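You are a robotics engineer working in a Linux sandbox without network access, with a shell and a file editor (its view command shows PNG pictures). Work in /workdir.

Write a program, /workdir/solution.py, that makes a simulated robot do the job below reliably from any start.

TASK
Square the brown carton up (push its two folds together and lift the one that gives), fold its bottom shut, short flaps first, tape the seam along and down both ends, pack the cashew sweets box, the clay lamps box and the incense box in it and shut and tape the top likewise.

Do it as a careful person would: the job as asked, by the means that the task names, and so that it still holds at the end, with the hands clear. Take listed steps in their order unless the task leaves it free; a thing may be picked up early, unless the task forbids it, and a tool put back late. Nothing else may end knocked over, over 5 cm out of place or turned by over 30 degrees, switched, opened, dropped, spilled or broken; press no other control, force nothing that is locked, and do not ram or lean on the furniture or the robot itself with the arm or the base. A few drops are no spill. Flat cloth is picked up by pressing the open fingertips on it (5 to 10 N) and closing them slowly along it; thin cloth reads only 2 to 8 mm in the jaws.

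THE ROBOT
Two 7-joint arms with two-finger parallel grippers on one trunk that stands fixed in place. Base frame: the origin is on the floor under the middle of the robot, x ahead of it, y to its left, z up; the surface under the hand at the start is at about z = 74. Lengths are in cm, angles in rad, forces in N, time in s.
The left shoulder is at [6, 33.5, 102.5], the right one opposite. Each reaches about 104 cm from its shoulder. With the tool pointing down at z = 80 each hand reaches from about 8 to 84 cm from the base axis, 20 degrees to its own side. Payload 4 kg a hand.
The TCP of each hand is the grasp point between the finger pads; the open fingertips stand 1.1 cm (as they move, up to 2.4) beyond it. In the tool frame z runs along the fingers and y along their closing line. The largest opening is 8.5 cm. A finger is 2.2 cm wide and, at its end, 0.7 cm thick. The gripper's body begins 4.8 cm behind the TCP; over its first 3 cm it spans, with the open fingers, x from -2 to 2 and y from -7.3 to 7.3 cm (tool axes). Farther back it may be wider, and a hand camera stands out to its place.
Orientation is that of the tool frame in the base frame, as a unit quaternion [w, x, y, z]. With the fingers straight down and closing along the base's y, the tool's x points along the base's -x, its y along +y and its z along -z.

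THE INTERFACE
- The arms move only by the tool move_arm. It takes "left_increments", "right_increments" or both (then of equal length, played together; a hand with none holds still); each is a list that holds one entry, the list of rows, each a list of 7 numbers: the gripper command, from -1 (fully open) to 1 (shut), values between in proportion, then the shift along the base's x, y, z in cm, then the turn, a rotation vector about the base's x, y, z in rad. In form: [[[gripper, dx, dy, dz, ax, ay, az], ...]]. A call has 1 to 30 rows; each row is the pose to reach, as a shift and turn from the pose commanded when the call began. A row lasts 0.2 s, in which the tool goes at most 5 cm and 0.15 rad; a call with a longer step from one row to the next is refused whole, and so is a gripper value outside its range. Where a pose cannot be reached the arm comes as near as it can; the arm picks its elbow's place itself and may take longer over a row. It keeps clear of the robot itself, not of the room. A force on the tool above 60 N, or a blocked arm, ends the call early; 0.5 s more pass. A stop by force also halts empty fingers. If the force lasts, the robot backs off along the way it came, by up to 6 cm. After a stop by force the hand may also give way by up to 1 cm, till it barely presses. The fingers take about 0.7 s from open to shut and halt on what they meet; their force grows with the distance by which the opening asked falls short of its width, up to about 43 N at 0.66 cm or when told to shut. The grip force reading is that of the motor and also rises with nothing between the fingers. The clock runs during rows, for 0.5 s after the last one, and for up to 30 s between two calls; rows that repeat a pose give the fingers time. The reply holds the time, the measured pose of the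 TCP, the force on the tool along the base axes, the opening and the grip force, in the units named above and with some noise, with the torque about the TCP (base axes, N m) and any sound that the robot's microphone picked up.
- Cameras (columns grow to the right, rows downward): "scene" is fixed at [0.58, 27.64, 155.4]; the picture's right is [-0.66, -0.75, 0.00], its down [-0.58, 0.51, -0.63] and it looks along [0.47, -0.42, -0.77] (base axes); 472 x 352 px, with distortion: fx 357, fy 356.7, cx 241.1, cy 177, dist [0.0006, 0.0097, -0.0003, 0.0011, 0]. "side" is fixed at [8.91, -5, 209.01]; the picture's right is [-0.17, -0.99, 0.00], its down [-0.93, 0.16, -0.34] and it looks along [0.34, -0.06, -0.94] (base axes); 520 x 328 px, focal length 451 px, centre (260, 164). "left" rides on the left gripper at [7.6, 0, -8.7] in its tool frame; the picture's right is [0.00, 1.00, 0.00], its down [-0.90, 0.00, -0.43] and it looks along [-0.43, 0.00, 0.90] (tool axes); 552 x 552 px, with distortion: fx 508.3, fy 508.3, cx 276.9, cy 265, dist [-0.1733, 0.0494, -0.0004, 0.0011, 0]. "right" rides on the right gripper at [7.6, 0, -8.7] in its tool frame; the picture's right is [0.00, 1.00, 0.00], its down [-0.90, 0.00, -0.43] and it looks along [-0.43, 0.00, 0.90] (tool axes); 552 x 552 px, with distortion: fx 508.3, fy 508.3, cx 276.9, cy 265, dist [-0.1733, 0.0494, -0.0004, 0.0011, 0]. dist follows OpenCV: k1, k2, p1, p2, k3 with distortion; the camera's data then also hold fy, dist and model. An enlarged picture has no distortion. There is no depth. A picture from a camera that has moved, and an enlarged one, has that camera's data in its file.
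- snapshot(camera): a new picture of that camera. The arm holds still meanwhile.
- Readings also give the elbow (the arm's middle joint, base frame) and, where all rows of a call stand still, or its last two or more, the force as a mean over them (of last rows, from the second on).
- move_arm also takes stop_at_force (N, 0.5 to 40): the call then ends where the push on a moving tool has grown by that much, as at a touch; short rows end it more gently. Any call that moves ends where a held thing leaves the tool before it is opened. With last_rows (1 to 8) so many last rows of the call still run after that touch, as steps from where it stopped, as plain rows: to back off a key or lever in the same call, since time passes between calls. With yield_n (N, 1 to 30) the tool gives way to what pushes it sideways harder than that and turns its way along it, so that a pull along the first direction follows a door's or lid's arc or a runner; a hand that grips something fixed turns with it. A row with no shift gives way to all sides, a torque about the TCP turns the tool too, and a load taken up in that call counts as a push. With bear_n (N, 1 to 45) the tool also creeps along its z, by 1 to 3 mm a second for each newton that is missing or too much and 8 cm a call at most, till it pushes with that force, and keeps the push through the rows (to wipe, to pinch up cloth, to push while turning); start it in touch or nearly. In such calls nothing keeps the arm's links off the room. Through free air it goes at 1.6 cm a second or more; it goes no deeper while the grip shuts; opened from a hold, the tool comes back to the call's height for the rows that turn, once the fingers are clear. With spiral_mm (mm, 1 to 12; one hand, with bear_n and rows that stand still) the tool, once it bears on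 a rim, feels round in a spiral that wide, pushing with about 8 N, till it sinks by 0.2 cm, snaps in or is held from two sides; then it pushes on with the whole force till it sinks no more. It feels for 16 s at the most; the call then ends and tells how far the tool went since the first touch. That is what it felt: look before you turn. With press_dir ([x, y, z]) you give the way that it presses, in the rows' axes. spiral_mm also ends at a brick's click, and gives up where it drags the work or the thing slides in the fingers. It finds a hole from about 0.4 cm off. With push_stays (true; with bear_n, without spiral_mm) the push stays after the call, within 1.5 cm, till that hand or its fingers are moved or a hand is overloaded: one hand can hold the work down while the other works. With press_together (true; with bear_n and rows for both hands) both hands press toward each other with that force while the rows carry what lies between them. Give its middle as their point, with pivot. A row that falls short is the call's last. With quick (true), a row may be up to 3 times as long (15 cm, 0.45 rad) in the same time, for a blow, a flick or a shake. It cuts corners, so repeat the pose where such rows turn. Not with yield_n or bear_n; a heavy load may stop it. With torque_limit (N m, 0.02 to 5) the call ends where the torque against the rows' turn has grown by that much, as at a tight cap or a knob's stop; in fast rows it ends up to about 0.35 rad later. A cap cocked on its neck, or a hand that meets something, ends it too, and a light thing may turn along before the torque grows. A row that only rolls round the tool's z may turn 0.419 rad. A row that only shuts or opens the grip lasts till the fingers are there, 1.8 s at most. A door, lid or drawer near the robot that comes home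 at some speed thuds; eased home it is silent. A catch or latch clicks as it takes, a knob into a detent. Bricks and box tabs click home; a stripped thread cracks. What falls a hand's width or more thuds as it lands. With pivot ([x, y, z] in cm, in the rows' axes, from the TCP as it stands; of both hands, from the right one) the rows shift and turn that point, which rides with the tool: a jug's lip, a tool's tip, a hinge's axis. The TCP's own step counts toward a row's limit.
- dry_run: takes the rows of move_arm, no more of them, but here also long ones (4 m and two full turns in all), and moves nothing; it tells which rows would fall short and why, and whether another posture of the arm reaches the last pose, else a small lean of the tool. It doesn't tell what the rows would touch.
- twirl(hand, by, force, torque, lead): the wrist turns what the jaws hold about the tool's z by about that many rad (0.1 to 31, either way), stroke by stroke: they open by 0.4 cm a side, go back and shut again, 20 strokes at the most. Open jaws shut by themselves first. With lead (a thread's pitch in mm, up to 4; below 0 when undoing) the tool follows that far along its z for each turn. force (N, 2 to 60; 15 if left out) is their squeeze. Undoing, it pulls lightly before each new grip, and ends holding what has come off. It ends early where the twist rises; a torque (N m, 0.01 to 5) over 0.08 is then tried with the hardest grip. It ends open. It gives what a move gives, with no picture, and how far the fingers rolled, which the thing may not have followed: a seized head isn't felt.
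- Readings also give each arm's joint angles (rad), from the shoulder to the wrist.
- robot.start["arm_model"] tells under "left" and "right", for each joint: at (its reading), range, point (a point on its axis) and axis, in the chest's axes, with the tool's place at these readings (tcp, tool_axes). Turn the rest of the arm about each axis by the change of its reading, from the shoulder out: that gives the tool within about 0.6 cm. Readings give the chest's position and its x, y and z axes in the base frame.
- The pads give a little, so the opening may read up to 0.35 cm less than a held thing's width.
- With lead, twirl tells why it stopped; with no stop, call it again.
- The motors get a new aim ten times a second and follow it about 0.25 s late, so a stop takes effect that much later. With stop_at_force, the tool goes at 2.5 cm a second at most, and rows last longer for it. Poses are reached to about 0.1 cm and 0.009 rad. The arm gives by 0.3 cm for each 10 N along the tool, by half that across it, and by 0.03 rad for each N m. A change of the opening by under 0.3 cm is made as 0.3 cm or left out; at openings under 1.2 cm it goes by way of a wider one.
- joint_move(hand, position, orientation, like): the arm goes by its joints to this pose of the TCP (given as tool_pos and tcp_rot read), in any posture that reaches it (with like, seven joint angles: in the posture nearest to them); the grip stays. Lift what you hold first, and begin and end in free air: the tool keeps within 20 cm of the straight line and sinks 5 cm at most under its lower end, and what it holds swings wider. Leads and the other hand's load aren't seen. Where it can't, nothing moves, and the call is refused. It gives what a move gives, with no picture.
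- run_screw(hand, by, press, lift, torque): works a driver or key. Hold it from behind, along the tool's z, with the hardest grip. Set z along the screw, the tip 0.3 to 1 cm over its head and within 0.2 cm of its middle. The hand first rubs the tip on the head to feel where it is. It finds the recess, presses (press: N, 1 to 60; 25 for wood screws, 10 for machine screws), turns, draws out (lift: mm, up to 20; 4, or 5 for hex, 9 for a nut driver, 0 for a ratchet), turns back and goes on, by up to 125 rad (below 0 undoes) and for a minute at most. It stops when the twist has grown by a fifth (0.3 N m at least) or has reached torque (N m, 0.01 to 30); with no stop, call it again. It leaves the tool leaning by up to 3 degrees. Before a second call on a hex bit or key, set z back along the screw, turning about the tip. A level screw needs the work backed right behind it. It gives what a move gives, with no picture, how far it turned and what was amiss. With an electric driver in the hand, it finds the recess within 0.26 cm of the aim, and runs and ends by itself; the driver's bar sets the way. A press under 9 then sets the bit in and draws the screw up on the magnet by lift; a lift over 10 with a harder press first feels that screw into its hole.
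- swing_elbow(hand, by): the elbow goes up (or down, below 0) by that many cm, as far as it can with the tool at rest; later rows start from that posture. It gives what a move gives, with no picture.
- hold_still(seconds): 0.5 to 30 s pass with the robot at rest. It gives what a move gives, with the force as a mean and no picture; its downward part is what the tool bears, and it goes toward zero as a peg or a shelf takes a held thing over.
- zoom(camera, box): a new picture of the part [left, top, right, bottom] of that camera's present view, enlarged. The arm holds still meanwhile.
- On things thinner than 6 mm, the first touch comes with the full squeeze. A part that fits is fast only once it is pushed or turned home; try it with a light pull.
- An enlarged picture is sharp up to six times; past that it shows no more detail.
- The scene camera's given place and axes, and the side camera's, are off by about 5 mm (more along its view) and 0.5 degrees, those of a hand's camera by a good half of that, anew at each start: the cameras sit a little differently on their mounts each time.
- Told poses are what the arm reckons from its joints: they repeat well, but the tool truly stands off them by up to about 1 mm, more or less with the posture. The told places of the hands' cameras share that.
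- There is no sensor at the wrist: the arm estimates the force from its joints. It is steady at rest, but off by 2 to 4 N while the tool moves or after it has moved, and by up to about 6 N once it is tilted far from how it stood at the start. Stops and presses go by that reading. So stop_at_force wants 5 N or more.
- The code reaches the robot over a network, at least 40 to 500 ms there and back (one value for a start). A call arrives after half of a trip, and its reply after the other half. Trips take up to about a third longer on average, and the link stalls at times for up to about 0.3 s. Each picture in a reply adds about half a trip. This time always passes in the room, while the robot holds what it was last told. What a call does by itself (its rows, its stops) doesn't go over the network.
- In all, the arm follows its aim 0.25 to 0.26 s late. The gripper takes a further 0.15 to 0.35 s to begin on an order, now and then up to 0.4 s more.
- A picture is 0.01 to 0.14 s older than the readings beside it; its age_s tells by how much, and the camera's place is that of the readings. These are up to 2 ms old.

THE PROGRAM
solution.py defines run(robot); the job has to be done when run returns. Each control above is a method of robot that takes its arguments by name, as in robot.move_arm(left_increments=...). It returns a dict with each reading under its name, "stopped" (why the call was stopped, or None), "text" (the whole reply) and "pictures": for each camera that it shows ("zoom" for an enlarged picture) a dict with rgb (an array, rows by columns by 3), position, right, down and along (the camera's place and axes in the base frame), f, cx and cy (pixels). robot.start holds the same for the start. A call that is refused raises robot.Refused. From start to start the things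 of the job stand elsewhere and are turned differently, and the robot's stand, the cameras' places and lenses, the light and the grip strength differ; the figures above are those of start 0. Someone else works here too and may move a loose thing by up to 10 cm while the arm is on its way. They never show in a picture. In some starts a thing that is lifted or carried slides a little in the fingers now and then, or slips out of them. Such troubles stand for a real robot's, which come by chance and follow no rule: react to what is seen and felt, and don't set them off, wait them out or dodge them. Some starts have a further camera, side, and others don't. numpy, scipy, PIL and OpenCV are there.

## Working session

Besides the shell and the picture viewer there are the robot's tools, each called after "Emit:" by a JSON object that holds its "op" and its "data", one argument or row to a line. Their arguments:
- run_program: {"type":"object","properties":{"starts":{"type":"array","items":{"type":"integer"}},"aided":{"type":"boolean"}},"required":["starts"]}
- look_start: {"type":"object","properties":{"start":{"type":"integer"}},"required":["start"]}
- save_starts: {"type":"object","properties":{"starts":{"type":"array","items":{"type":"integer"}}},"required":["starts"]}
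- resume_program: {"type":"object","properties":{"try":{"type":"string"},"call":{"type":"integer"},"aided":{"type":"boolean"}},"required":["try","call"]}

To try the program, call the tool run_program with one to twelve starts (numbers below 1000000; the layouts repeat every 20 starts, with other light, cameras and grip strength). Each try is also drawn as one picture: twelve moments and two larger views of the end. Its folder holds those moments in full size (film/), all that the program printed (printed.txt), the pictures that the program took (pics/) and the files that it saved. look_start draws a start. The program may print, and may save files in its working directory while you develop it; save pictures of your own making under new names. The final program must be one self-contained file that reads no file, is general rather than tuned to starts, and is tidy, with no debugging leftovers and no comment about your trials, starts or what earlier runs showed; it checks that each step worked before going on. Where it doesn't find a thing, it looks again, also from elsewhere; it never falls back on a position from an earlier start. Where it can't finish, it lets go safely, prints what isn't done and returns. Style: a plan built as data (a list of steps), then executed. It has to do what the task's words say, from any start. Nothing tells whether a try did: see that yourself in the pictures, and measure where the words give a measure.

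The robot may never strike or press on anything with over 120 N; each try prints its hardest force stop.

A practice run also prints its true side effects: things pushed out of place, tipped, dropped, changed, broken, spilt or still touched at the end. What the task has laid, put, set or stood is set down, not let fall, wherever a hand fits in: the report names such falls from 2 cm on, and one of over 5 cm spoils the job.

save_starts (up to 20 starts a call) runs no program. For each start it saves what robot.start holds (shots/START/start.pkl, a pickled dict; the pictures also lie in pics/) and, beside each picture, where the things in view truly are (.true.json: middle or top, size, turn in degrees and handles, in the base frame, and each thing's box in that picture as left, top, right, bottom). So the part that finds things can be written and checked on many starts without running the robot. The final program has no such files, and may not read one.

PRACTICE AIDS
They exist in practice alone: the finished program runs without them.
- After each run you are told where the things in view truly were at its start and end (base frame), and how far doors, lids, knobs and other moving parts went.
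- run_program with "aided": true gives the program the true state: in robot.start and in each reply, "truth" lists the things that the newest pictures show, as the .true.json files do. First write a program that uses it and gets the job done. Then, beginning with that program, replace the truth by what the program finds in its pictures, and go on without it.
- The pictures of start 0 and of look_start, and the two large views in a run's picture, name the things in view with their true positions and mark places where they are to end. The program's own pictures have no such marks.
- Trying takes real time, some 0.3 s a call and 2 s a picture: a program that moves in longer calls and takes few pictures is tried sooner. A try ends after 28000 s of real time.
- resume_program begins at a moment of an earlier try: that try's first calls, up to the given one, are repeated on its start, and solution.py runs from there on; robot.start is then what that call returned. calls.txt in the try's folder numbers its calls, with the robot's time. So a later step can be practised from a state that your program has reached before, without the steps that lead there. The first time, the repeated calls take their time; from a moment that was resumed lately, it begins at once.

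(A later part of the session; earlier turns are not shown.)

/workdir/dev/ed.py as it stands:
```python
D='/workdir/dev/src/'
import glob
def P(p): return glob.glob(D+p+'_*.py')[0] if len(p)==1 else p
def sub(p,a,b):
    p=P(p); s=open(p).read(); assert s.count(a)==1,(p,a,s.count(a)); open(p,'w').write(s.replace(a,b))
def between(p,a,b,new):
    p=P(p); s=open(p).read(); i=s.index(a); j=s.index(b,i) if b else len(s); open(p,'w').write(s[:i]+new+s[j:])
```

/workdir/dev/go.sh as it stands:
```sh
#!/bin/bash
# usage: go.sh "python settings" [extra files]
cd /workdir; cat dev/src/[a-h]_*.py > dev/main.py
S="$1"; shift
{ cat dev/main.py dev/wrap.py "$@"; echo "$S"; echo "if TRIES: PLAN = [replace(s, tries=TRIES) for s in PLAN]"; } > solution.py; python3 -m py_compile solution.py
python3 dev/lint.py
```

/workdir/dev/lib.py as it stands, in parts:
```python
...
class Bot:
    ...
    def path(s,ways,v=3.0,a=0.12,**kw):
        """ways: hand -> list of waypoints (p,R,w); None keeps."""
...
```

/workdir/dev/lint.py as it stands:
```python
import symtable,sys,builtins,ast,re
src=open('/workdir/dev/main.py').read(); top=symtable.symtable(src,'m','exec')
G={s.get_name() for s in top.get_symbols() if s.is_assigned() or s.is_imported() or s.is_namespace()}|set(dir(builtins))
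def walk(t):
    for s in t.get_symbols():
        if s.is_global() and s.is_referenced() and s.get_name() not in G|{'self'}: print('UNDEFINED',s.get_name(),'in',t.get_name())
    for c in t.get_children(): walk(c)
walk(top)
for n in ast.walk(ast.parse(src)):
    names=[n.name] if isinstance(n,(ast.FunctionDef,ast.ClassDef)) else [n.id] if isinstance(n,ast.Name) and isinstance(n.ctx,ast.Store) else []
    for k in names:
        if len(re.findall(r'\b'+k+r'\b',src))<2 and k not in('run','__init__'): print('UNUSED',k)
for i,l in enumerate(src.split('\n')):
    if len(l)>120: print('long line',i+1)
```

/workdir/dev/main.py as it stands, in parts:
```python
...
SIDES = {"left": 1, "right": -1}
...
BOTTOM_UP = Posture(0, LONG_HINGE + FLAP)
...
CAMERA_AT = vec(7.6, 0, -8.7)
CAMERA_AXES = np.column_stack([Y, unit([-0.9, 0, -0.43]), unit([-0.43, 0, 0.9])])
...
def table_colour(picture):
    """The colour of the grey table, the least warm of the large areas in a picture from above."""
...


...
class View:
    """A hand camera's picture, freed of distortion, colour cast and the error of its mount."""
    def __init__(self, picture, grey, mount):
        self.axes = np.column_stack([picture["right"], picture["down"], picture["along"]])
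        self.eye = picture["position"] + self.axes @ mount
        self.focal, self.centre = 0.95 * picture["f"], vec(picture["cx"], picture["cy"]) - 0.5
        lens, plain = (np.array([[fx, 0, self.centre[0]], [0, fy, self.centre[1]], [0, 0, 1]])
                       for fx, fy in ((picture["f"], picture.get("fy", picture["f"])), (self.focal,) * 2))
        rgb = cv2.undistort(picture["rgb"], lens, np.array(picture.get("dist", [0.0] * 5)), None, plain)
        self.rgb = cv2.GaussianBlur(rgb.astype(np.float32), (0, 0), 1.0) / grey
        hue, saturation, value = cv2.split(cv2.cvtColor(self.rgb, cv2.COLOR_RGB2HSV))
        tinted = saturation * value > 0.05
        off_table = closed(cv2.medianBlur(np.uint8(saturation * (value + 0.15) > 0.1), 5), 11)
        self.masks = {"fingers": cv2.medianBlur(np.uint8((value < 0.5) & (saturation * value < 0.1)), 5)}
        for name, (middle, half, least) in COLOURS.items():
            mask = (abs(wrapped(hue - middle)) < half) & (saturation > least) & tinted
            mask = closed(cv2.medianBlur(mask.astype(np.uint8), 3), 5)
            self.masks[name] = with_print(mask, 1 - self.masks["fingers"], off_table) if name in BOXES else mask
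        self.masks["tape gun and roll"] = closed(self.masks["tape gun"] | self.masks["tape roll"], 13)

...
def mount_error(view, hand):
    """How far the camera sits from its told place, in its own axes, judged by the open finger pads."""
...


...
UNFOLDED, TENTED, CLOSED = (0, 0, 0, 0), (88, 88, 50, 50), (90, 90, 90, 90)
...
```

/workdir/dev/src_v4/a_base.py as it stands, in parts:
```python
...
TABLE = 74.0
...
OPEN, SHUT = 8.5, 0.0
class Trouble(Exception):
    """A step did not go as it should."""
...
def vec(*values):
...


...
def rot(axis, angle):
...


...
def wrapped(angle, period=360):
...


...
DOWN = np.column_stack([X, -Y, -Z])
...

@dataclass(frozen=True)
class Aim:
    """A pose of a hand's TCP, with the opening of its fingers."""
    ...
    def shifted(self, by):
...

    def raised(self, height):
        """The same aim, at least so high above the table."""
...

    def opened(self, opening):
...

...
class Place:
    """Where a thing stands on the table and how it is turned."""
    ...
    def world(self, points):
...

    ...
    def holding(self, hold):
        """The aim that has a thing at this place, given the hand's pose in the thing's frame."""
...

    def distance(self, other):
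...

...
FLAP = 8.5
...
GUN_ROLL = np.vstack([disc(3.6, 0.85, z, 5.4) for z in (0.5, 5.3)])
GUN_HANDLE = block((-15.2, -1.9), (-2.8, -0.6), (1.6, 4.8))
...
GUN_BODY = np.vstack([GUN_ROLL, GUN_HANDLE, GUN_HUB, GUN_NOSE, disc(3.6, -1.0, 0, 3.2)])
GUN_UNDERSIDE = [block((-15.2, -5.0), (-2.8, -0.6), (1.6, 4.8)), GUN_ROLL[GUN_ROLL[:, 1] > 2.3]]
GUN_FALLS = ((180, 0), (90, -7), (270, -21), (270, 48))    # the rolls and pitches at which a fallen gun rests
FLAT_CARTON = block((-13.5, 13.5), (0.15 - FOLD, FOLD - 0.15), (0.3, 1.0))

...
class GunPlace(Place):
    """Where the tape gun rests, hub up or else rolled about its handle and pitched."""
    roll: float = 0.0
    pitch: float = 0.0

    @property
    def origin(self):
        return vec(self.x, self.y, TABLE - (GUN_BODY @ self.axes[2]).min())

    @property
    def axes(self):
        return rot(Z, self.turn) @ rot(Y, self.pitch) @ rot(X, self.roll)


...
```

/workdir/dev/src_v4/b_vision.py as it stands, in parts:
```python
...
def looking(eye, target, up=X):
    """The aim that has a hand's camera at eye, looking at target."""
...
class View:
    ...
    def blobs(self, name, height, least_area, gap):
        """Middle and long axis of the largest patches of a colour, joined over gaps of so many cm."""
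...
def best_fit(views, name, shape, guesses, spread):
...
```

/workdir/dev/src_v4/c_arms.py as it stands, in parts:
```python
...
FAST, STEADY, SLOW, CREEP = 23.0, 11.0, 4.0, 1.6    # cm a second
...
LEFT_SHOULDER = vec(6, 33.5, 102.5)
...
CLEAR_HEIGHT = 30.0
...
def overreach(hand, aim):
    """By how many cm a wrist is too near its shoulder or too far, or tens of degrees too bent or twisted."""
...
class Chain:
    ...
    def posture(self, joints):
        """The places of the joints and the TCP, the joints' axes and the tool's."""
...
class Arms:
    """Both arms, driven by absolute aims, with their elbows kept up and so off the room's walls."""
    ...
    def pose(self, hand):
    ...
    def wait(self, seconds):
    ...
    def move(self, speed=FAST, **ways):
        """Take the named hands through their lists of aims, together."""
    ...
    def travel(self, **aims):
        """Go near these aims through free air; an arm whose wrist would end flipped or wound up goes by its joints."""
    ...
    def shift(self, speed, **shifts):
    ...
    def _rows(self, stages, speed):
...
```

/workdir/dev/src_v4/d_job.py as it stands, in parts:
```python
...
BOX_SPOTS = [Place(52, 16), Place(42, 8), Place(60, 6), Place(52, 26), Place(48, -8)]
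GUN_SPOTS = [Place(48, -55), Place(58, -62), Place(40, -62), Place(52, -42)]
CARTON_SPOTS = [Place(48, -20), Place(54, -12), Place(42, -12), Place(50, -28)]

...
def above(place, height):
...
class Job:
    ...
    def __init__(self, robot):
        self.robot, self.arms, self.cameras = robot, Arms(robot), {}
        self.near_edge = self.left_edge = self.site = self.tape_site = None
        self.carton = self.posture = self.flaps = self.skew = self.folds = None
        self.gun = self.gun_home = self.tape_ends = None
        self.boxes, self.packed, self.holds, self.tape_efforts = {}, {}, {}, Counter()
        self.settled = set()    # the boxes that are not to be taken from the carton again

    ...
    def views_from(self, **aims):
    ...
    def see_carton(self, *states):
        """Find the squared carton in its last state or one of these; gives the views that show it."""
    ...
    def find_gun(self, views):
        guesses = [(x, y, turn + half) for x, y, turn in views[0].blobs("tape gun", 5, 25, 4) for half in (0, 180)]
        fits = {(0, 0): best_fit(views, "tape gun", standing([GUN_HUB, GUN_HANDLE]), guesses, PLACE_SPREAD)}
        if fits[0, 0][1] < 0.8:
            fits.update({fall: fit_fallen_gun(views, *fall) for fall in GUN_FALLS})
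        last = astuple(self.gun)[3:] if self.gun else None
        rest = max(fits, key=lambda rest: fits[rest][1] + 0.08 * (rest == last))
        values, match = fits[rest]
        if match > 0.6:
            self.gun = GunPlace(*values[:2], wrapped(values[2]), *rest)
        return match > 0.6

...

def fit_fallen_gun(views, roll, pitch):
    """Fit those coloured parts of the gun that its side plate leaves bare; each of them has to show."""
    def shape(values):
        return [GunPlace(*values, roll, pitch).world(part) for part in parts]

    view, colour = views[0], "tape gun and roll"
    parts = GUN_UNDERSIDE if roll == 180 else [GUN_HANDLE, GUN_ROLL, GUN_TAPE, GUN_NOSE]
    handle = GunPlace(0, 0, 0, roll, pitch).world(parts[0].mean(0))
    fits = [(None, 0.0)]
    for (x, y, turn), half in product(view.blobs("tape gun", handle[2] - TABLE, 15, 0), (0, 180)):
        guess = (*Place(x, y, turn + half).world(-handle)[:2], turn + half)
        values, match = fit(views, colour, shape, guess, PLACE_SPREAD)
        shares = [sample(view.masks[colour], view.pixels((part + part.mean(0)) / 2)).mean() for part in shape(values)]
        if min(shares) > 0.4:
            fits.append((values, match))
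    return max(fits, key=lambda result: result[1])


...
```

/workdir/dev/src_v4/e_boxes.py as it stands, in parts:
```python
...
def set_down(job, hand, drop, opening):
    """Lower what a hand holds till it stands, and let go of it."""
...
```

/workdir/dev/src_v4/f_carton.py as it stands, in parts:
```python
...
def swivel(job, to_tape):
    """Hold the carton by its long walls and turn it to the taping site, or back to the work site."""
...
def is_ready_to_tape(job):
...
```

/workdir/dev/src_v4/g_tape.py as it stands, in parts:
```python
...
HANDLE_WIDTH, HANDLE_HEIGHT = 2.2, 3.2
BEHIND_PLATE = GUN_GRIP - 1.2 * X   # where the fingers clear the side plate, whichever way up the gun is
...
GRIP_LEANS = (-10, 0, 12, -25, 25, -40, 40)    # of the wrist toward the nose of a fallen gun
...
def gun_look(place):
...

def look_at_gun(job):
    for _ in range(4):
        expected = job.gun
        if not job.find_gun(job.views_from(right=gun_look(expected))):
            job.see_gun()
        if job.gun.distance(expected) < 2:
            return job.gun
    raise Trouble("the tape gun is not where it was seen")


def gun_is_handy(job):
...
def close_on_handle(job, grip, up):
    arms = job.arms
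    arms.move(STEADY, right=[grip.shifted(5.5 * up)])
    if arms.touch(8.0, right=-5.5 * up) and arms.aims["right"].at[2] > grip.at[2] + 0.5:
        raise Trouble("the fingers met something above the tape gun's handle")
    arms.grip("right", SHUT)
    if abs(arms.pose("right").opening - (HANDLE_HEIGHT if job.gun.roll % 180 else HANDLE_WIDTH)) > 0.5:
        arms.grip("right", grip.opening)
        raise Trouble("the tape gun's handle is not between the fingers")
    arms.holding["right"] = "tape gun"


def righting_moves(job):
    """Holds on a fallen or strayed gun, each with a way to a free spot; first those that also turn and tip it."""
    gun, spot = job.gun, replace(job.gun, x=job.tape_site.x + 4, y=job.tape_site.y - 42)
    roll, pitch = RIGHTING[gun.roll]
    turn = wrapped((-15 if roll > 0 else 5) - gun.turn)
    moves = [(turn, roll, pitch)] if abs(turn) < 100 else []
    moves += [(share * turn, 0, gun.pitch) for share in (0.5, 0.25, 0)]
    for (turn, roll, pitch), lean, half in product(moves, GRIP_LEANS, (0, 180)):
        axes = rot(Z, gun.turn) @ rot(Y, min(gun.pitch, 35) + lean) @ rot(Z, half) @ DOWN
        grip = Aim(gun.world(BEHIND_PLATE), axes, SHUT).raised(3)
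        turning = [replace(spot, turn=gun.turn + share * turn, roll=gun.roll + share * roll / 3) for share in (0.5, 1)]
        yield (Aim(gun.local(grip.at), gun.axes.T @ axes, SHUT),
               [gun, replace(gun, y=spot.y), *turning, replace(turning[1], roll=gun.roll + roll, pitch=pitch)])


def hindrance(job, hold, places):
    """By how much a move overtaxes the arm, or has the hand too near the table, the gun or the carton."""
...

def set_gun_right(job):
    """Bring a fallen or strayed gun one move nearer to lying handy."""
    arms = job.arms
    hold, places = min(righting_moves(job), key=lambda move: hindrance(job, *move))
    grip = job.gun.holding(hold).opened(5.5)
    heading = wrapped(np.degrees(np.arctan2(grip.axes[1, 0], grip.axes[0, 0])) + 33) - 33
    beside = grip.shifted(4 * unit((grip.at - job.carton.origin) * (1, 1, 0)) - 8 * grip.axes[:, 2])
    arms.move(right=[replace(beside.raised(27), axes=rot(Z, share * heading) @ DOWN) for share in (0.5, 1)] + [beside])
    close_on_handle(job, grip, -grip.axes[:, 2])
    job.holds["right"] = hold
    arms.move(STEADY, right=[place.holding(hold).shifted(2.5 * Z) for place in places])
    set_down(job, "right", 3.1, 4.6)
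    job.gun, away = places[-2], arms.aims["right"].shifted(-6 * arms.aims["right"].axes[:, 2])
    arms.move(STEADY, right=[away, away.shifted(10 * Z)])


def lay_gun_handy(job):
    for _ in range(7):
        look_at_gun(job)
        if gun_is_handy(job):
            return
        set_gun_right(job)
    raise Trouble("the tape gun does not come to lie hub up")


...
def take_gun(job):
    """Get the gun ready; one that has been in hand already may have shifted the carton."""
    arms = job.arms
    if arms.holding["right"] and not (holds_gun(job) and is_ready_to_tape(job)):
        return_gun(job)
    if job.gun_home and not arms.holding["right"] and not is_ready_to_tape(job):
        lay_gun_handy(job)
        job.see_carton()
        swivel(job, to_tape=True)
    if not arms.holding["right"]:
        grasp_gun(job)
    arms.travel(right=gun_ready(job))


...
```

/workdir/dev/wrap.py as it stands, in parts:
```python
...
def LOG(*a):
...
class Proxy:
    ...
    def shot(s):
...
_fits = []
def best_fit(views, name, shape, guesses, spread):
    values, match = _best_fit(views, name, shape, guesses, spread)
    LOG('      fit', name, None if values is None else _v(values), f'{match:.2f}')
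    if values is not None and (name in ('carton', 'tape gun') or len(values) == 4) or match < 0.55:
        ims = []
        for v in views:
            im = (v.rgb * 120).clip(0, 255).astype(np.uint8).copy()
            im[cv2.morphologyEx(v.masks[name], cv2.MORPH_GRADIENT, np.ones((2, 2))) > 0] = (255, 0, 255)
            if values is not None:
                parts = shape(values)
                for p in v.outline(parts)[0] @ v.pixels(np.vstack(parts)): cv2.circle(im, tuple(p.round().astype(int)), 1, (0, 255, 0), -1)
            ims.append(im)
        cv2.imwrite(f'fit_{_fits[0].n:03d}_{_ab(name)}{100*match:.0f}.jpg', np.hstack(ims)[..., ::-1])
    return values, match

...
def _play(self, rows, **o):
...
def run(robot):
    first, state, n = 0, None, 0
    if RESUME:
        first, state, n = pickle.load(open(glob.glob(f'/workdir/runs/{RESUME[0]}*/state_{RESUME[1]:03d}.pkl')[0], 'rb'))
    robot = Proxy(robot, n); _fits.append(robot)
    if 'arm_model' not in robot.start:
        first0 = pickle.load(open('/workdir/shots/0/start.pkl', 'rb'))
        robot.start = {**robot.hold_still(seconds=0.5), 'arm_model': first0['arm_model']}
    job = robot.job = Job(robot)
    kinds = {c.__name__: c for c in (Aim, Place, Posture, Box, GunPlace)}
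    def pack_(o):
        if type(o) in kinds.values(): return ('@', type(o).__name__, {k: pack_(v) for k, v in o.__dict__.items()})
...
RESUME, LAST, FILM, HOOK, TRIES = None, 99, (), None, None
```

```bash
cd /workdir; cat > /tmp/e1.py <<'EOF'
import sys; sys.path.insert(0,'/workdir/dev')
from ed import *
sub('a','''    """Where the tape gun rests, hub up or else rolled about its handle and pitched."""
    roll: float = 0.0
    pitch: float = 0.0

    @property
    def origin(self):
        return vec(self.x, self.y, TABLE - (GUN_BODY @ self.axes[2]).min())
''','''    """Where the tape gun rests, hub up or else rolled about its handle, pitched and lifted off the table."""
    roll: float = 0.0
    pitch: float = 0.0
    lift: float = 0.0

    @property
    def origin(self):
        return vec(self.x, self.y, TABLE + self.lift - (GUN_BODY @ self.axes[2]).min())
''')
sub('a','''FLAT_CARTON = block''','''GUN_RESTS = ((0, 0), *GUN_FALLS)
FLAT_CARTON = block''')
sub('d','''CARTON_SPOTS =''','''STRAY_SPOTS = [Place(68, -12), Place(70, -40), Place(50, 4), Place(46, -44)]
GUN_SIDE = -30.0    # a gun that lies farther left is fetched back over the carton
CARTON_SPOTS =''')
sub('d','''@dataclass(frozen=True)
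class Box:''','''def outlooks(place):
    """Three aims within the right hand's reach from which its camera sees a place."""
    ahead, aside = place.x - LEFT_SHOULDER[0], place.y + LEFT_SHOULDER[1]
    spot, back = replace(place, turn=np.degrees(np.arctan2(aside, ahead))), max(0, np.hypot(ahead, aside) - 58)
    return [looking(spot.world(eye - back * X), spot.origin + 6 * Z, spot.axes[:, 0])
            for eye in (vec(3, 0, 52), vec(-12, 14, 48), vec(-12, -14, 48))]


@dataclass(frozen=True)
class Box:''')
between('d','''        last = astuple(self.gun)[3:]''','''def fit_fallen_gun''','''        last = self.gun and (self.gun.roll, self.gun.pitch)
        rest = max(fits, key=lambda rest: fits[rest][1] + 0.08 * (rest == last))
        values, match = fits[rest]
        found = match > 0.6 and values[1] < GUN_SIDE
        if found:
            self.gun = GunPlace(*values[:2], wrapped(values[2]), *rest)
        return found

    def gun_views(self):
        """Views of the table's right part, each followed by a closer one of what is red in it."""
        for spot in GUN_SPOTS:
            views = self.views_from(right=above(spot, 56))
            yield views
            for blob in list(views[0].blobs("tape gun", 3, 10, 4))[:1]:
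                closer = looking(Place(*blob).origin + vec(0, 15, 48), Place(*blob).origin)
                if overreach("right", closer) < 0:
                    yield self.views_from(right=closer)

    def see_gun(self):
        """Find the gun on the table's right part, or else anywhere within reach; gives a view that shows it."""
        for views in self.gun_views():
            if self.find_gun(views):
                return views[0]
        self.arms.travel(left=above(max(BOX_SPOTS, key=lambda spot: spot.y), 62))
        for spot in STRAY_SPOTS:
            view, = self.views_from(right=outlooks(spot)[0])
            for blob in list(view.blobs("tape gun", 6, 10, 4))[:1]:
                views = [self.views_from(right=aim)[0] for aim in outlooks(Place(*blob))]
                values, match = fit_stray_gun(views)
                if match > 0.5:
                    self.gun = gun_by_handle(*values)
                    return views[0]
        raise Trouble("the tape gun is not to be seen")


def gun_by_handle(x, y, height, turn, roll, pitch):
    """The gun's place, given the middle of its bare handle."""
    x, y, lift = vec(x, y, TABLE + height) - GunPlace(0, 0, turn, roll, pitch).world(GUN_UNDERSIDE[0].mean(0))
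    return GunPlace(x, y, wrapped(turn), roll, pitch, lift)


def fit_stray_gun(views):
    """Fit the gun in any pose: first its handle, then all of it, turned about the handle in each way."""
    def shape(*parts):
        return lambda values: [gun_by_handle(*values).world(part) for part in parts]

    guesses = [(x, y, height, turn, 45, pitch) for height, pitch in product((3, 9, 15, 21), (0, -40, 40))
               for x, y, turn in views[0].blobs("tape gun", height, 8, 0)]
    values, match = best_fit(views, "tape gun", shape(GUN_UNDERSIDE[0]), guesses, (5, 5, 5, 20, 20, 20))
    if match < 0.4:
        return values, 0.0
    *middle, turn, _, pitch = values
    guesses = [(*middle, turn + half, roll, way * pitch)
               for (half, way), roll in product(((0, 1), (180, -1)), range(0, 360, 45))]
    return best_fit(views, "tape gun and roll", shape(GUN_HANDLE, GUN_ROLL), guesses, (2, 2, 1, 5, 20, 5))


''')
sub('g','''def look_at_gun(job):
    for _ in range(4):
        expected = job.gun
        if not job.find_gun(job.views_from(right=gun_look(expected))):
            job.see_gun()
        if job.gun.distance(expected) < 2:
            return job.gun
''','''def gun_is_astray(job):
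    return (job.gun.roll, job.gun.pitch) not in GUN_RESTS


def look_at_gun(job):
    for _ in range(4):
        expected = job.gun
        if gun_is_astray(job) or not job.find_gun(job.views_from(right=gun_look(expected))):
            job.see_gun()
        if gun_is_astray(job) or job.gun.distance(expected) < 2:
            return
''')
sub('g','''    if abs(arms.pose("right").opening - (HANDLE_HEIGHT if job.gun.roll % 180 else HANDLE_WIDTH)) > 0.5:
''','''    width = abs(grip.axes[:, 1] @ job.gun.axes) @ (0, HANDLE_WIDTH, HANDLE_HEIGHT)
    if abs(arms.pose("right").opening - width) > 0.5:
''')
sub('g','''Holds on a fallen or strayed gun, each''','''Holds on a fallen or shifted gun, each''')
sub('g','''Bring a fallen or strayed gun one''','''Bring a fallen or shifted gun one''')
sub('g','''def lay_gun_handy(job):
    for _ in range(7):
        look_at_gun(job)
        if gun_is_handy(job):
            return
        set_gun_right(job)
''','''def fetching_moves(job):
    """Holds on a stray gun, the most upright first, each with a way over the carton to a free spot."""
    gun, site, lift = job.gun, job.tape_site, job.posture.top + FLAP
    holds = [(rot(X, -rest[0]) @ rot(Y, lean) @ rot(Z, half) @ DOWN, rest)
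             for rest, lean, half in product(GUN_RESTS[:4], GRIP_LEANS, (0, 180))]
    for (axes, rest), share in product(sorted(holds, key=lambda hold: gun.axes[2] @ hold[0][:, 2]), (0, 0.5, 1)):
        spot = GunPlace(site.x + 4, site.y - 42, share * gun.turn, *rest)
        yield (Aim(BEHIND_PLATE, axes, SHUT),
               [gun, replace(gun, lift=max(lift, gun.lift + 3)), replace(spot, lift=lift), replace(spot, lift=8)])


def fetch_gun(job):
    """Lay a gun that is propped up, or lies past the carton, on the table's right part."""
    arms = job.arms
    hold, places = min(fetching_moves(job), key=lambda move: hindrance(job, *move))
    grip = job.gun.holding(hold).opened(5.5)
    before = grip.shifted(-8 * grip.axes[:, 2])
    arms.travel(right=before.raised(CLEAR_HEIGHT))
    arms.move(right=[before])
    close_on_handle(job, grip, -grip.axes[:, 2])
    job.holds["right"] = hold
    arms.shift(SLOW, right=3 * Z)
    arms.move(STEADY, right=[place.holding(hold) for place in places[1:]])
    leave_gun(job, places[-1], 9.0)


def lay_gun_handy(job):
    for _ in range(8):
        look_at_gun(job)
        if gun_is_astray(job):
            fetch_gun(job)
        elif gun_is_handy(job):
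            return
        else:
            set_gun_right(job)
''')
sub('g','''    set_down(job, "right", 3.1, 4.6)
    job.gun, away = places[-2], arms.aims["right"].shifted(-6 * arms.aims["right"].axes[:, 2])
    arms.move(STEADY, right=[away, away.shifted(10 * Z)])
''','''    leave_gun(job, places[-2], 3.1)
''')
sub('g','''def set_gun_right(job):''','''def leave_gun(job, place, drop):
    arms = job.arms
    set_down(job, "right", drop, 4.6)
    job.gun = GunPlace(place.x, place.y, place.turn)
    away = arms.aims["right"].shifted(-6 * arms.aims["right"].axes[:, 2])
    arms.move(STEADY, right=[away, away.shifted(10 * Z)])


def set_gun_right(job):''')
EOF
python3 /tmp/e1.py; grep -n "job.gun\b\|self.gun\b\|astuple" dev/src/*.py | cut -c1-170
```

```text
dev/src/a_base.py:9:from dataclasses import astuple, dataclass, replace
dev/src/d_job.py:53:        self.gun = self.gun_home = self.tape_ends = None
dev/src/d_job.py:111:        guesses += [astuple(self.boxes[name].place)] if name in self.boxes else []
dev/src/d_job.py:133:        last = self.gun and (self.gun.roll, self.gun.pitch)
dev/src/d_job.py:138:            self.gun = GunPlace(*values[:2], wrapped(values[2]), *rest)
dev/src/d_job.py:163:                    self.gun = gun_by_handle(*values)
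dev/src/d_job.py:227:    job.near_edge = max(NEAREST, job.gun.x - first_edge(view, vec(job.gun.x, view.eye[1], TABLE), -X, 40, 0.3))
dev/src/d_job.py:229:    job.site = Place(np.clip(45, job.near_edge + 13, job.near_edge + 20), max(-10, job.gun.y + 43))
dev/src/d_job.py:230:    job.tape_site = Place(np.clip(47, job.near_edge + 11, job.near_edge + 25), max(-18, job.gun.y + 28), -55)
dev/src/e_boxes.py:139:    values, match = fit([view], name, shape, (*astuple(box.place), 0), (0.5, 0.5, 3, 0.3))
dev/src/g_tape.py:52:    return (job.gun.roll, job.gun.pitch) not in GUN_RESTS
dev/src/g_tape.py:57:        expected = job.gun
dev/src/g_tape.py:60:        if gun_is_astray(job) or job.gun.distance(expected) < 2:
dev/src/g_tape.py:66:    grip = job.gun.holding(GUN_HOLD)
dev/src/g_tape.py:67:    return not job.gun.roll and -30 < job.gun.turn < 22 and job.gun.y < job.tape_site.y - 26 \
dev/src/g_tape.py:77:    width = abs(grip.axes[:, 1] @ job.gun.axes) @ (0, HANDLE_WIDTH, HANDLE_HEIGHT)
dev/src/g_tape.py:86:    gun, spot = job.gun, replace(job.gun, x=job.tape_site.x + 4, y=job.tape_site.y - 42)
dev/src/g_tape.py:112:    job.gun = GunPlace(place.x, place.y, place.turn)
dev/src/g_tape.py:121:    grip = job.gun.holding(hold).opened(5.5)
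dev/src/g_tape.py:133:    gun, site, lift = job.gun, job.tape_site, job.posture.top + FLAP
dev/src/g_tape.py:146:    grip = job.gun.holding(hold).opened(5.5)
dev/src/g_tape.py:172:    grip, job.holds["right"] = job.gun.holding(GUN_HOLD).opened(5.5), GUN_HOLD
dev/src/g_tape.py:173:    job.gun_home = job.gun_home or job.gun
dev/src/g_tape.py:181:    arms.move(STEADY, right=[gun_tipped(job.gun, job.holds["right"])])
dev/src/g_tape.py:222:    job.gun = job.gun_home
dev/src/g_tape.py:223:    arms.move(right=[home.opened(5.5).shifted(12 * Z), gun_look(job.gun)])
dev/src/g_tape.py:231:    if job.gun.distance(job.gun_home) < 3 and abs(wrapped(job.gun.turn - job.gun_home.turn)) < 15:
```

```bash
cd /workdir; cat > /tmp/e2.py <<'EOF'
import sys; sys.path.insert(0,'/workdir/dev')
from ed import *
sub('g','''def gun_is_astray(job):
    return (job.gun.roll, job.gun.pitch) not in GUN_RESTS


''','')
s=open(P('g')).read().replace('gun_is_astray(job)','job.gun_is_astray'); open(P('g'),'w').write(s)
sub('g','''    job.gun = GunPlace(place.x, place.y, place.turn)
''','''    job.gun, job.gun_is_astray = place, False
''')
sub('g','''    job.gun = job.gun_home
''','''    job.gun, job.gun_is_astray = job.gun_home, False
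''')
sub('d','''        self.settled = set() ''','''        self.gun_is_astray = False    # whether it is propped up on something, or lies past the carton
        self.settled = set()       ''')
sub('d','''            self.gun = GunPlace(*values[:2], wrapped(values[2]), *rest)''','''            self.gun, self.gun_is_astray = GunPlace(*values[:2], wrapped(values[2]), *rest), False''')
sub('d','''                    self.gun = gun_by_handle(*values)''','''                    self.gun, self.gun_is_astray = gun_by_handle(*values), True''')
sub('a','''GUN_RESTS = ((0, 0), *GUN_FALLS)
''','')
sub('g','product(GUN_RESTS[:4], GRIP','product(((0, 0), *GUN_FALLS[:3]), GRIP')
sub('g','''    if job.gun_home and not arms.holding["right"] and not is_ready_to_tape(job):
        lay_gun_handy(job)
        job.see_carton()
        swivel(job, to_tape=True)
''','''    if job.gun_home and not arms.holding["right"]:
        lay_gun_handy(job)
        if not is_ready_to_tape(job):
            swivel(job, to_tape=True)
''')
EOF
python3 /tmp/e2.py
cat > dev/x_stray.py <<'EOF'

# practice: the gun is let go once on its way round the carton
_dropped = []
_pm2 = Arms.move
def _move2(self, speed=FAST, **ways):
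    if DROP is not None and sys._getframe(1).f_code.co_name == 'tape_seam' and len(ways.get('right', ())) == 3 and not _dropped:
        _dropped.append(1)
        share = DROP if DROP else 0.2 + 0.75 * ((np.sum(self.robot.start['left_tool_pos']) * 100 + self.robot.start['pictures']['left']['rgb'].sum()) % 97) / 97
        rows = self._rows([{'right': a} for a in ways['right']], speed)
        k = max(1, int(share * len(rows)))
        rows = rows[:k] + [{'right': r['right'].opened(OPEN)} for r in rows[k:k + 3]]
        LOG('   INJECTED drop', round(share, 2), k)
        try:
            self._play(rows)
        except Trouble:
            pass
        self.holding['right'] = None
        self.grip('right', OPEN)
        self.wait(2)
        self.robot.shot()
        raise Trouble('injected drop %.2f' % share)
    return _pm2(self, speed, **ways)
Arms.move = _move2
_fsg = fit_stray_gun
def fit_stray_gun(views):
    pickle.dump([v.__dict__ for v in views], open(f'stray_{_fits[0].n:03d}.pkl', 'wb'))
    return _fsg(views)
DROP = None
EOF
sed -i "s/if values is not None and (name in ('carton', 'tape gun')/if values is not None and (name in ('carton', 'tape gun', 'tape gun and roll')/" dev/wrap.py
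dev/go.sh "LAST=10; DROP=0" dev/x_stray.py; sed -n 50,58p dev/src/d_job.py
```

```text
        self.robot, self.arms, self.cameras = robot, Arms(robot), {}
        self.near_edge = self.left_edge = self.site = self.tape_site = None
        self.carton = self.posture = self.flaps = self.skew = self.folds = None
        self.gun = self.gun_home = self.tape_ends = None
        self.boxes, self.packed, self.holds, self.tape_efforts = {}, {}, {}, Counter()
        self.gun_is_astray = False    # whether it is propped up on something, or lies past the carton
        self.settled = set()          # the boxes that are not to be taken from the carton again

    def view(self, hand):
```

```bash
cd /workdir; python3 - <<'EOF'
import sys; sys.path.insert(0,'/workdir/dev')
from ed import *
sub('/workdir/dev/wrap.py','''pickle.load(open(glob.glob(f'/workdir/runs/{RESUME[0]}*/state_{RESUME[1]:03d}.pkl')[0], 'rb'))''','''pickle.load(open(RESUME if isinstance(RESUME, str) else glob.glob(f'/workdir/runs/{RESUME[0]}*/state_{RESUME[1]:03d}.pkl')[0], 'rb'))''')
from main import *
import pickle, json, glob
from PIL import Image
def load(f):
    j=json.load(open(f[:-3]+'json')); j={k:(np.array(v) if isinstance(v,list) else v) for k,v in j.items()}
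    j['rgb']=np.array(Image.open(f).convert('RGB')); return j
def tool(p):
    axes=np.column_stack([p['right'],p['down'],p['along']])@CAMERA_AXES.T
    return Aim(p['position']-axes@CAMERA_AT,axes,OPEN)
cams={}
for h in SIDES:
    p=load(sorted(glob.glob(f'runs/090_start157/pics/*_{h}.png'))[1]); g=table_colour(p); cams[h]=(g,mount_error(View(p,g,np.zeros(3)),tool(p)))
P_=lambda o:('@',type(o).__name__,dict(o.__dict__))
gun=GunPlace(53.9,-50.6,10)
job=dict(cameras=cams,near_edge=33,left_edge=45,site=P_(Place(46,-7.6)),tape_site=P_(Place(47,-18,-55)),carton=P_(Place(47.5,-17.9,-57)),posture=P_(BOTTOM_UP),flaps=TENTED,skew=0,folds=np.array(TENTED),gun=P_(gun),gun_home=P_(gun))
pickle.dump((8,(job,{}),146),open('dev/state157.pkl','wb'))
EOF
dev/go.sh "LAST=8; RESUME='/workdir/dev/state157.pkl'; TRIES=2; FILM=(8,)" dev/x_stray.py
```

```text
(no output)
```

Emit:
{"op": "resume_program", "data": {
  "try": "090_start157",
  "call": 146,
  "aided": true
}}

```text
start 157: the program ran to its end; ended at 358 s after 43 calls; force stops 0; side effects: none; picture: runs/092_start157/film.png
truly, at the start (base frame, cm): brown carton middle [49.0, -5.1, 74.2], turned -75.0 degrees; cashew sweets box middle [41.8, 17.9, 75.7], turned 112.0 degrees; brown carton inside top [44.7, -6.3, 82.8], turned -75.0 degrees; clay lamps box middle [54.8, 19.9, 75.9], turned -116.0 degrees; incense box middle [67.8, 20.6, 75.2], turned -56.0 degrees; brown carton back wall middle [53.4, -21.5, 75.2], turned to 178.0 degrees (shut 90.0, open 0.0); brown carton back bottom flap middle [44.4, -23.9, 75.2], turned to 0.0 degrees (shut 90.0, open 0.0); brown carton back top flap middle [62.5, -19.0, 75.2], turned to 0.0 degrees (shut 90.0, open 0.0); brown carton front bottom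 flap middle [39.9, -7.5, 74.2], turned to 0.0 degrees (shut 90.0, open 0.0); brown carton left wall middle [48.1, -1.7, 74.9], turned to 2.0 degrees (shut 90.0, open 0.0); brown carton left bottom flap middle [39.4, -4.1, 74.9], turned to 0.0 degrees (shut 90.0, open 0.0); brown carton front top flap middle [58.1, -2.6, 74.2], turned to 0.0 degrees (shut 90.0, open 0.0); brown carton left top flap middle [56.8, 0.6, 74.9], turned to 0.0 degrees (shut 90.0, open 0.0); red tape gun middle [53.9, -50.6, 76.9], turned 10.0 degrees; carton leaflet middle [90.0, -24.6, 87.3], turned -95.0 degrees
truly, at the end (base frame, cm): brown carton middle [43.0, -10.5, 87.6], turned -149.0 degrees; cashew sweets box middle [41.9, 27.3, 75.7], turned 90.0 degrees; brown carton inside top [47.5, -17.9, 92.1], turned -149.0 degrees; clay lamps box middle [53.8, 27.4, 75.9], turned 90.0 degrees; incense box middle [67.4, 21.3, 75.2], turned -90.0 degrees; red tape gun middle [87.2, -25.4, 76.9], turned -96.0 degrees; brown carton left wall middle [57.9, -11.7, 87.6], turned to 89.7 degrees (shut 90.0, open 0.0); brown carton left bottom flap middle [54.2, -13.9, 92.5], turned to 87.6 degrees (shut 90.0, open 0.0); carton leaflet middle [101.1, -25.0, 87.3], turned -89.0 degrees; brown carton back bottom flap middle [50.2, -22.5, 95.4], turned to 51.8 degrees (shut 90.0, open 0.0); brown carton back wall middle [51.9, -25.4, 87.6], turned to 90.3 degrees (shut 90.0, open 0.0); brown carton left top flap middle [57.9, -11.7, 78.7], turned to -0.0 degrees (shut 90.0, open 0.0); brown carton front bottom flap middle [44.8, -13.4, 95.4], turned to 51.9 degrees (shut 90.0, open 0.0); brown carton back top flap middle [51.9, -25.3, 78.3], turned to 1.3 degrees (shut 90.0, open 0.0); brown carton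 right bottom flap middle [40.7, -22.1, 92.5], turned to 87.6 degrees (shut 90.0, open 0.0)
truly, parts that move: brown carton back wall turns from 90 (shut) to 0 (open) degrees: 178 at the start, 90.3 to 178 on the way, 90.3 at the end; brown carton back bottom flap turns from 90 (shut) to 0 (open) degrees: 0 at the start, 0 to 51.8 on the way, 51.8 at the end; brown carton back top flap turns from 90 (shut) to 0 (open) degrees: 0 at the start, 0 to 1.3 on the way, 1.3 at the end; brown carton front bottom flap turns from 90 (shut) to 0 (open) degrees: 0 at the start, 0 to 51.9 on the way, 51.9 at the end; brown carton left wall turns from 90 (shut) to 0 (open) degrees: 2 at the start, 2 to 89.7 on the way, 89.7 at the end; brown carton left bottom flap turns from 90 (shut) to 0 (open) degrees: 0 at the start, 0 to 87.6 on the way, 87.6 at the end; brown carton front top flap turns from 90 (shut) to 0 (open) degrees: 0 at the start, -0.2 to 0 on the way, -0.2 at the end; brown carton left top flap turns from 90 (shut) to 0 (open) degrees: 0 at the start, 0 to 0 on the way, -0 at the end
take the tape gun for the bottom: stopped in row 7 (right hand): the arm was blocked (hand on something outside); the commanded pose is now the measured one
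Traceback (most recent call last):
  File "solution.py", line 2100, in run
    ok = carry_out(job, step)
  File "solution.py", line 1913, in carry_out
    if attempt(job, step, step.worked)[0]:
       ~~~~~~~^^^^^^^^^^^^^^^^^^^^^^^^
  File "solution.py", line 1903, in attempt
    return action(job), True
           ~~~~~~^^^^^
  File "solution.py", line 1723, in gun_is_ready
    return job.arms.is_at("right", gun_ready(job)) and holds_gun(job)
                                   ~~~~~~~~~^^^^^
  File "solution.py", line 1546, in gun_ready
    return rolling(job, 5.5 * Z, 15, Place(site.x + 3, site.y - 31, -90))
  File "solution.py", line 1540, in rolling
    hold, axes = job.holds["right"], rot(X, tilt) @ np.column_stack([-Z, Y, X])
                 ~~~~~~~~~^^^^^^^^^
KeyError: 'right'

FAILED step 8 take the tape gun for the bottom at call 189, 357.2 s
```

```bash
cd /workdir; cut -c1-190 runs/092_start157/log.txt | sed 's/| .*C(43[^ ]*//' | grep -v "fit fallen"; ls runs/092_start157
```

```text
== 8 take the tape gun for the bottom
147 pic right
      fit tape gun None 0.00
   seen find_gun False 
148 300s _move2:2137 R(44.9,-55.0,118.9)F(-0,1,-1)w8.5 
150 pic right
      fit tape gun None 0.00
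   seen find_gun False 
151 303s _move2:2137 R(54.9,-62.0,118.8)F(-0,1,0)w8.5  ?rq(-1.3,0.7,-1.4,1.0,0.6,1.5,0.2)e(13,-57,136)
153 pic right
      fit tape gun None 0.00
   seen find_gun False 
154 305s _move2:2137 R(54.9,-62.0,118.8)F(-0,0,0)w8.5  ?rq(-1.3,0.7,-1.4,1.0,0.6,1.5,0.2)e(12,-57,136)
156 310s _unwind:590 R(36.9,-62.0,118.9)F(0,1,-0)w8.5 
157 311s _move2:2137 R(36.9,-62.0,118.8)F(0,1,0)w8.5 
159 pic right
      fit tape gun None 0.00
   seen find_gun False 
160 314s _move2:2137 R(48.9,-42.1,118.8)F(0,-0,1)w8.5 
162 pic right
      fit tape gun None 0.00
   seen find_gun False 
163 318s _move2:2137 L(49.0,26.0,124.8)F(-0,1,0)w8.5 
165 321s _move2:2137 R(61.8,-14.2,114.6)F(-2,1,1)w8.5 
167 pic right
168 324s _move2:2137 R(66.8,-20.2,114.4)F(-2,2,-0)w8.5 
170 pic right
171 328s _move2:2137 R(52.8,-12.4,111.8)F(-2,1,-0)w8.5 
173 pic right
174 330s _move2:2137 R(52.8,-12.4,111.8)F(-2,1,-0)w8.5 
176 337s _unwind:590 R(57.3,-33.2,111.8)F(-4,0,-1)w8.5  ?rq(1.5,-0.6,1.4,2.2,0.4,0.0,-0.1)e(5,-54,139)
177 338s _move2:2137 R(57.4,-33.2,111.8)F(-4,0,-1)w8.5  ?rq(1.5,-0.5,1.4,2.2,0.4,-0.0,-0.1)e(5,-54,139)
179 pic right
      fit tape gun (86.4,-13.1,2.0,83.5,63.8,6.5) 0.85
      fit tape gun and roll (86.3,-13.1,2.1,264.6,183.4,-3.8) 0.68
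180 341s _move2:2137 R(57.4,-33.2,111.8)F(-4,0,-0)w8.5  ?rq(1.5,-0.5,1.4,2.2,0.4,-0.0,-0.1)e(5,-54,139)
182 348s _unwind:590 R(79.4,-21.6,104.0)F(-5,0,-0)w8.5  ?rq(-0.7,1.1,-1.0,1.7,0.9,-0.6,-1.3)e(35,-57,121)
183 350s _move2:2137 R(79.3,-21.5,104.0)F(-5,0,0)w5.5  ?rq(-0.7,1.1,-1.0,1.7,0.9,-0.6,-1.3)e(35,-57,121)
   MOVED rtg (84.4,-22.7,76.7) (87.2,-25.4,76.9) -96.0 179
185 353s _move2:2137 R(80.4,-21.3,80.5)F(-6,-1,2)w5.6  ?rq(-0.6,1.6,-0.8,1.5,1.1,-0.8,-1.1)e(41,-57,103) ! stop
187 357s _move2:2137 L(48.9,26.1,124.8)F(-0,-0,-1)w8.5 R(80.5,-21.2,104.0)F(-4,1,-1)w5.5  ?rq(-0.7,1.1,-1.0,1.7
calls.txt
film
film.png
fit_147_tg0.jpg
fit_150_tg0.jpg
fit_153_tg0.jpg
fit_159_tg0.jpg
fit_162_tg0.jpg
fit_179_tg85.jpg
fit_179_tgar68.jpg
log.txt
moves.pkl
pics
printed.txt
solution.py
stray_179.pkl
```

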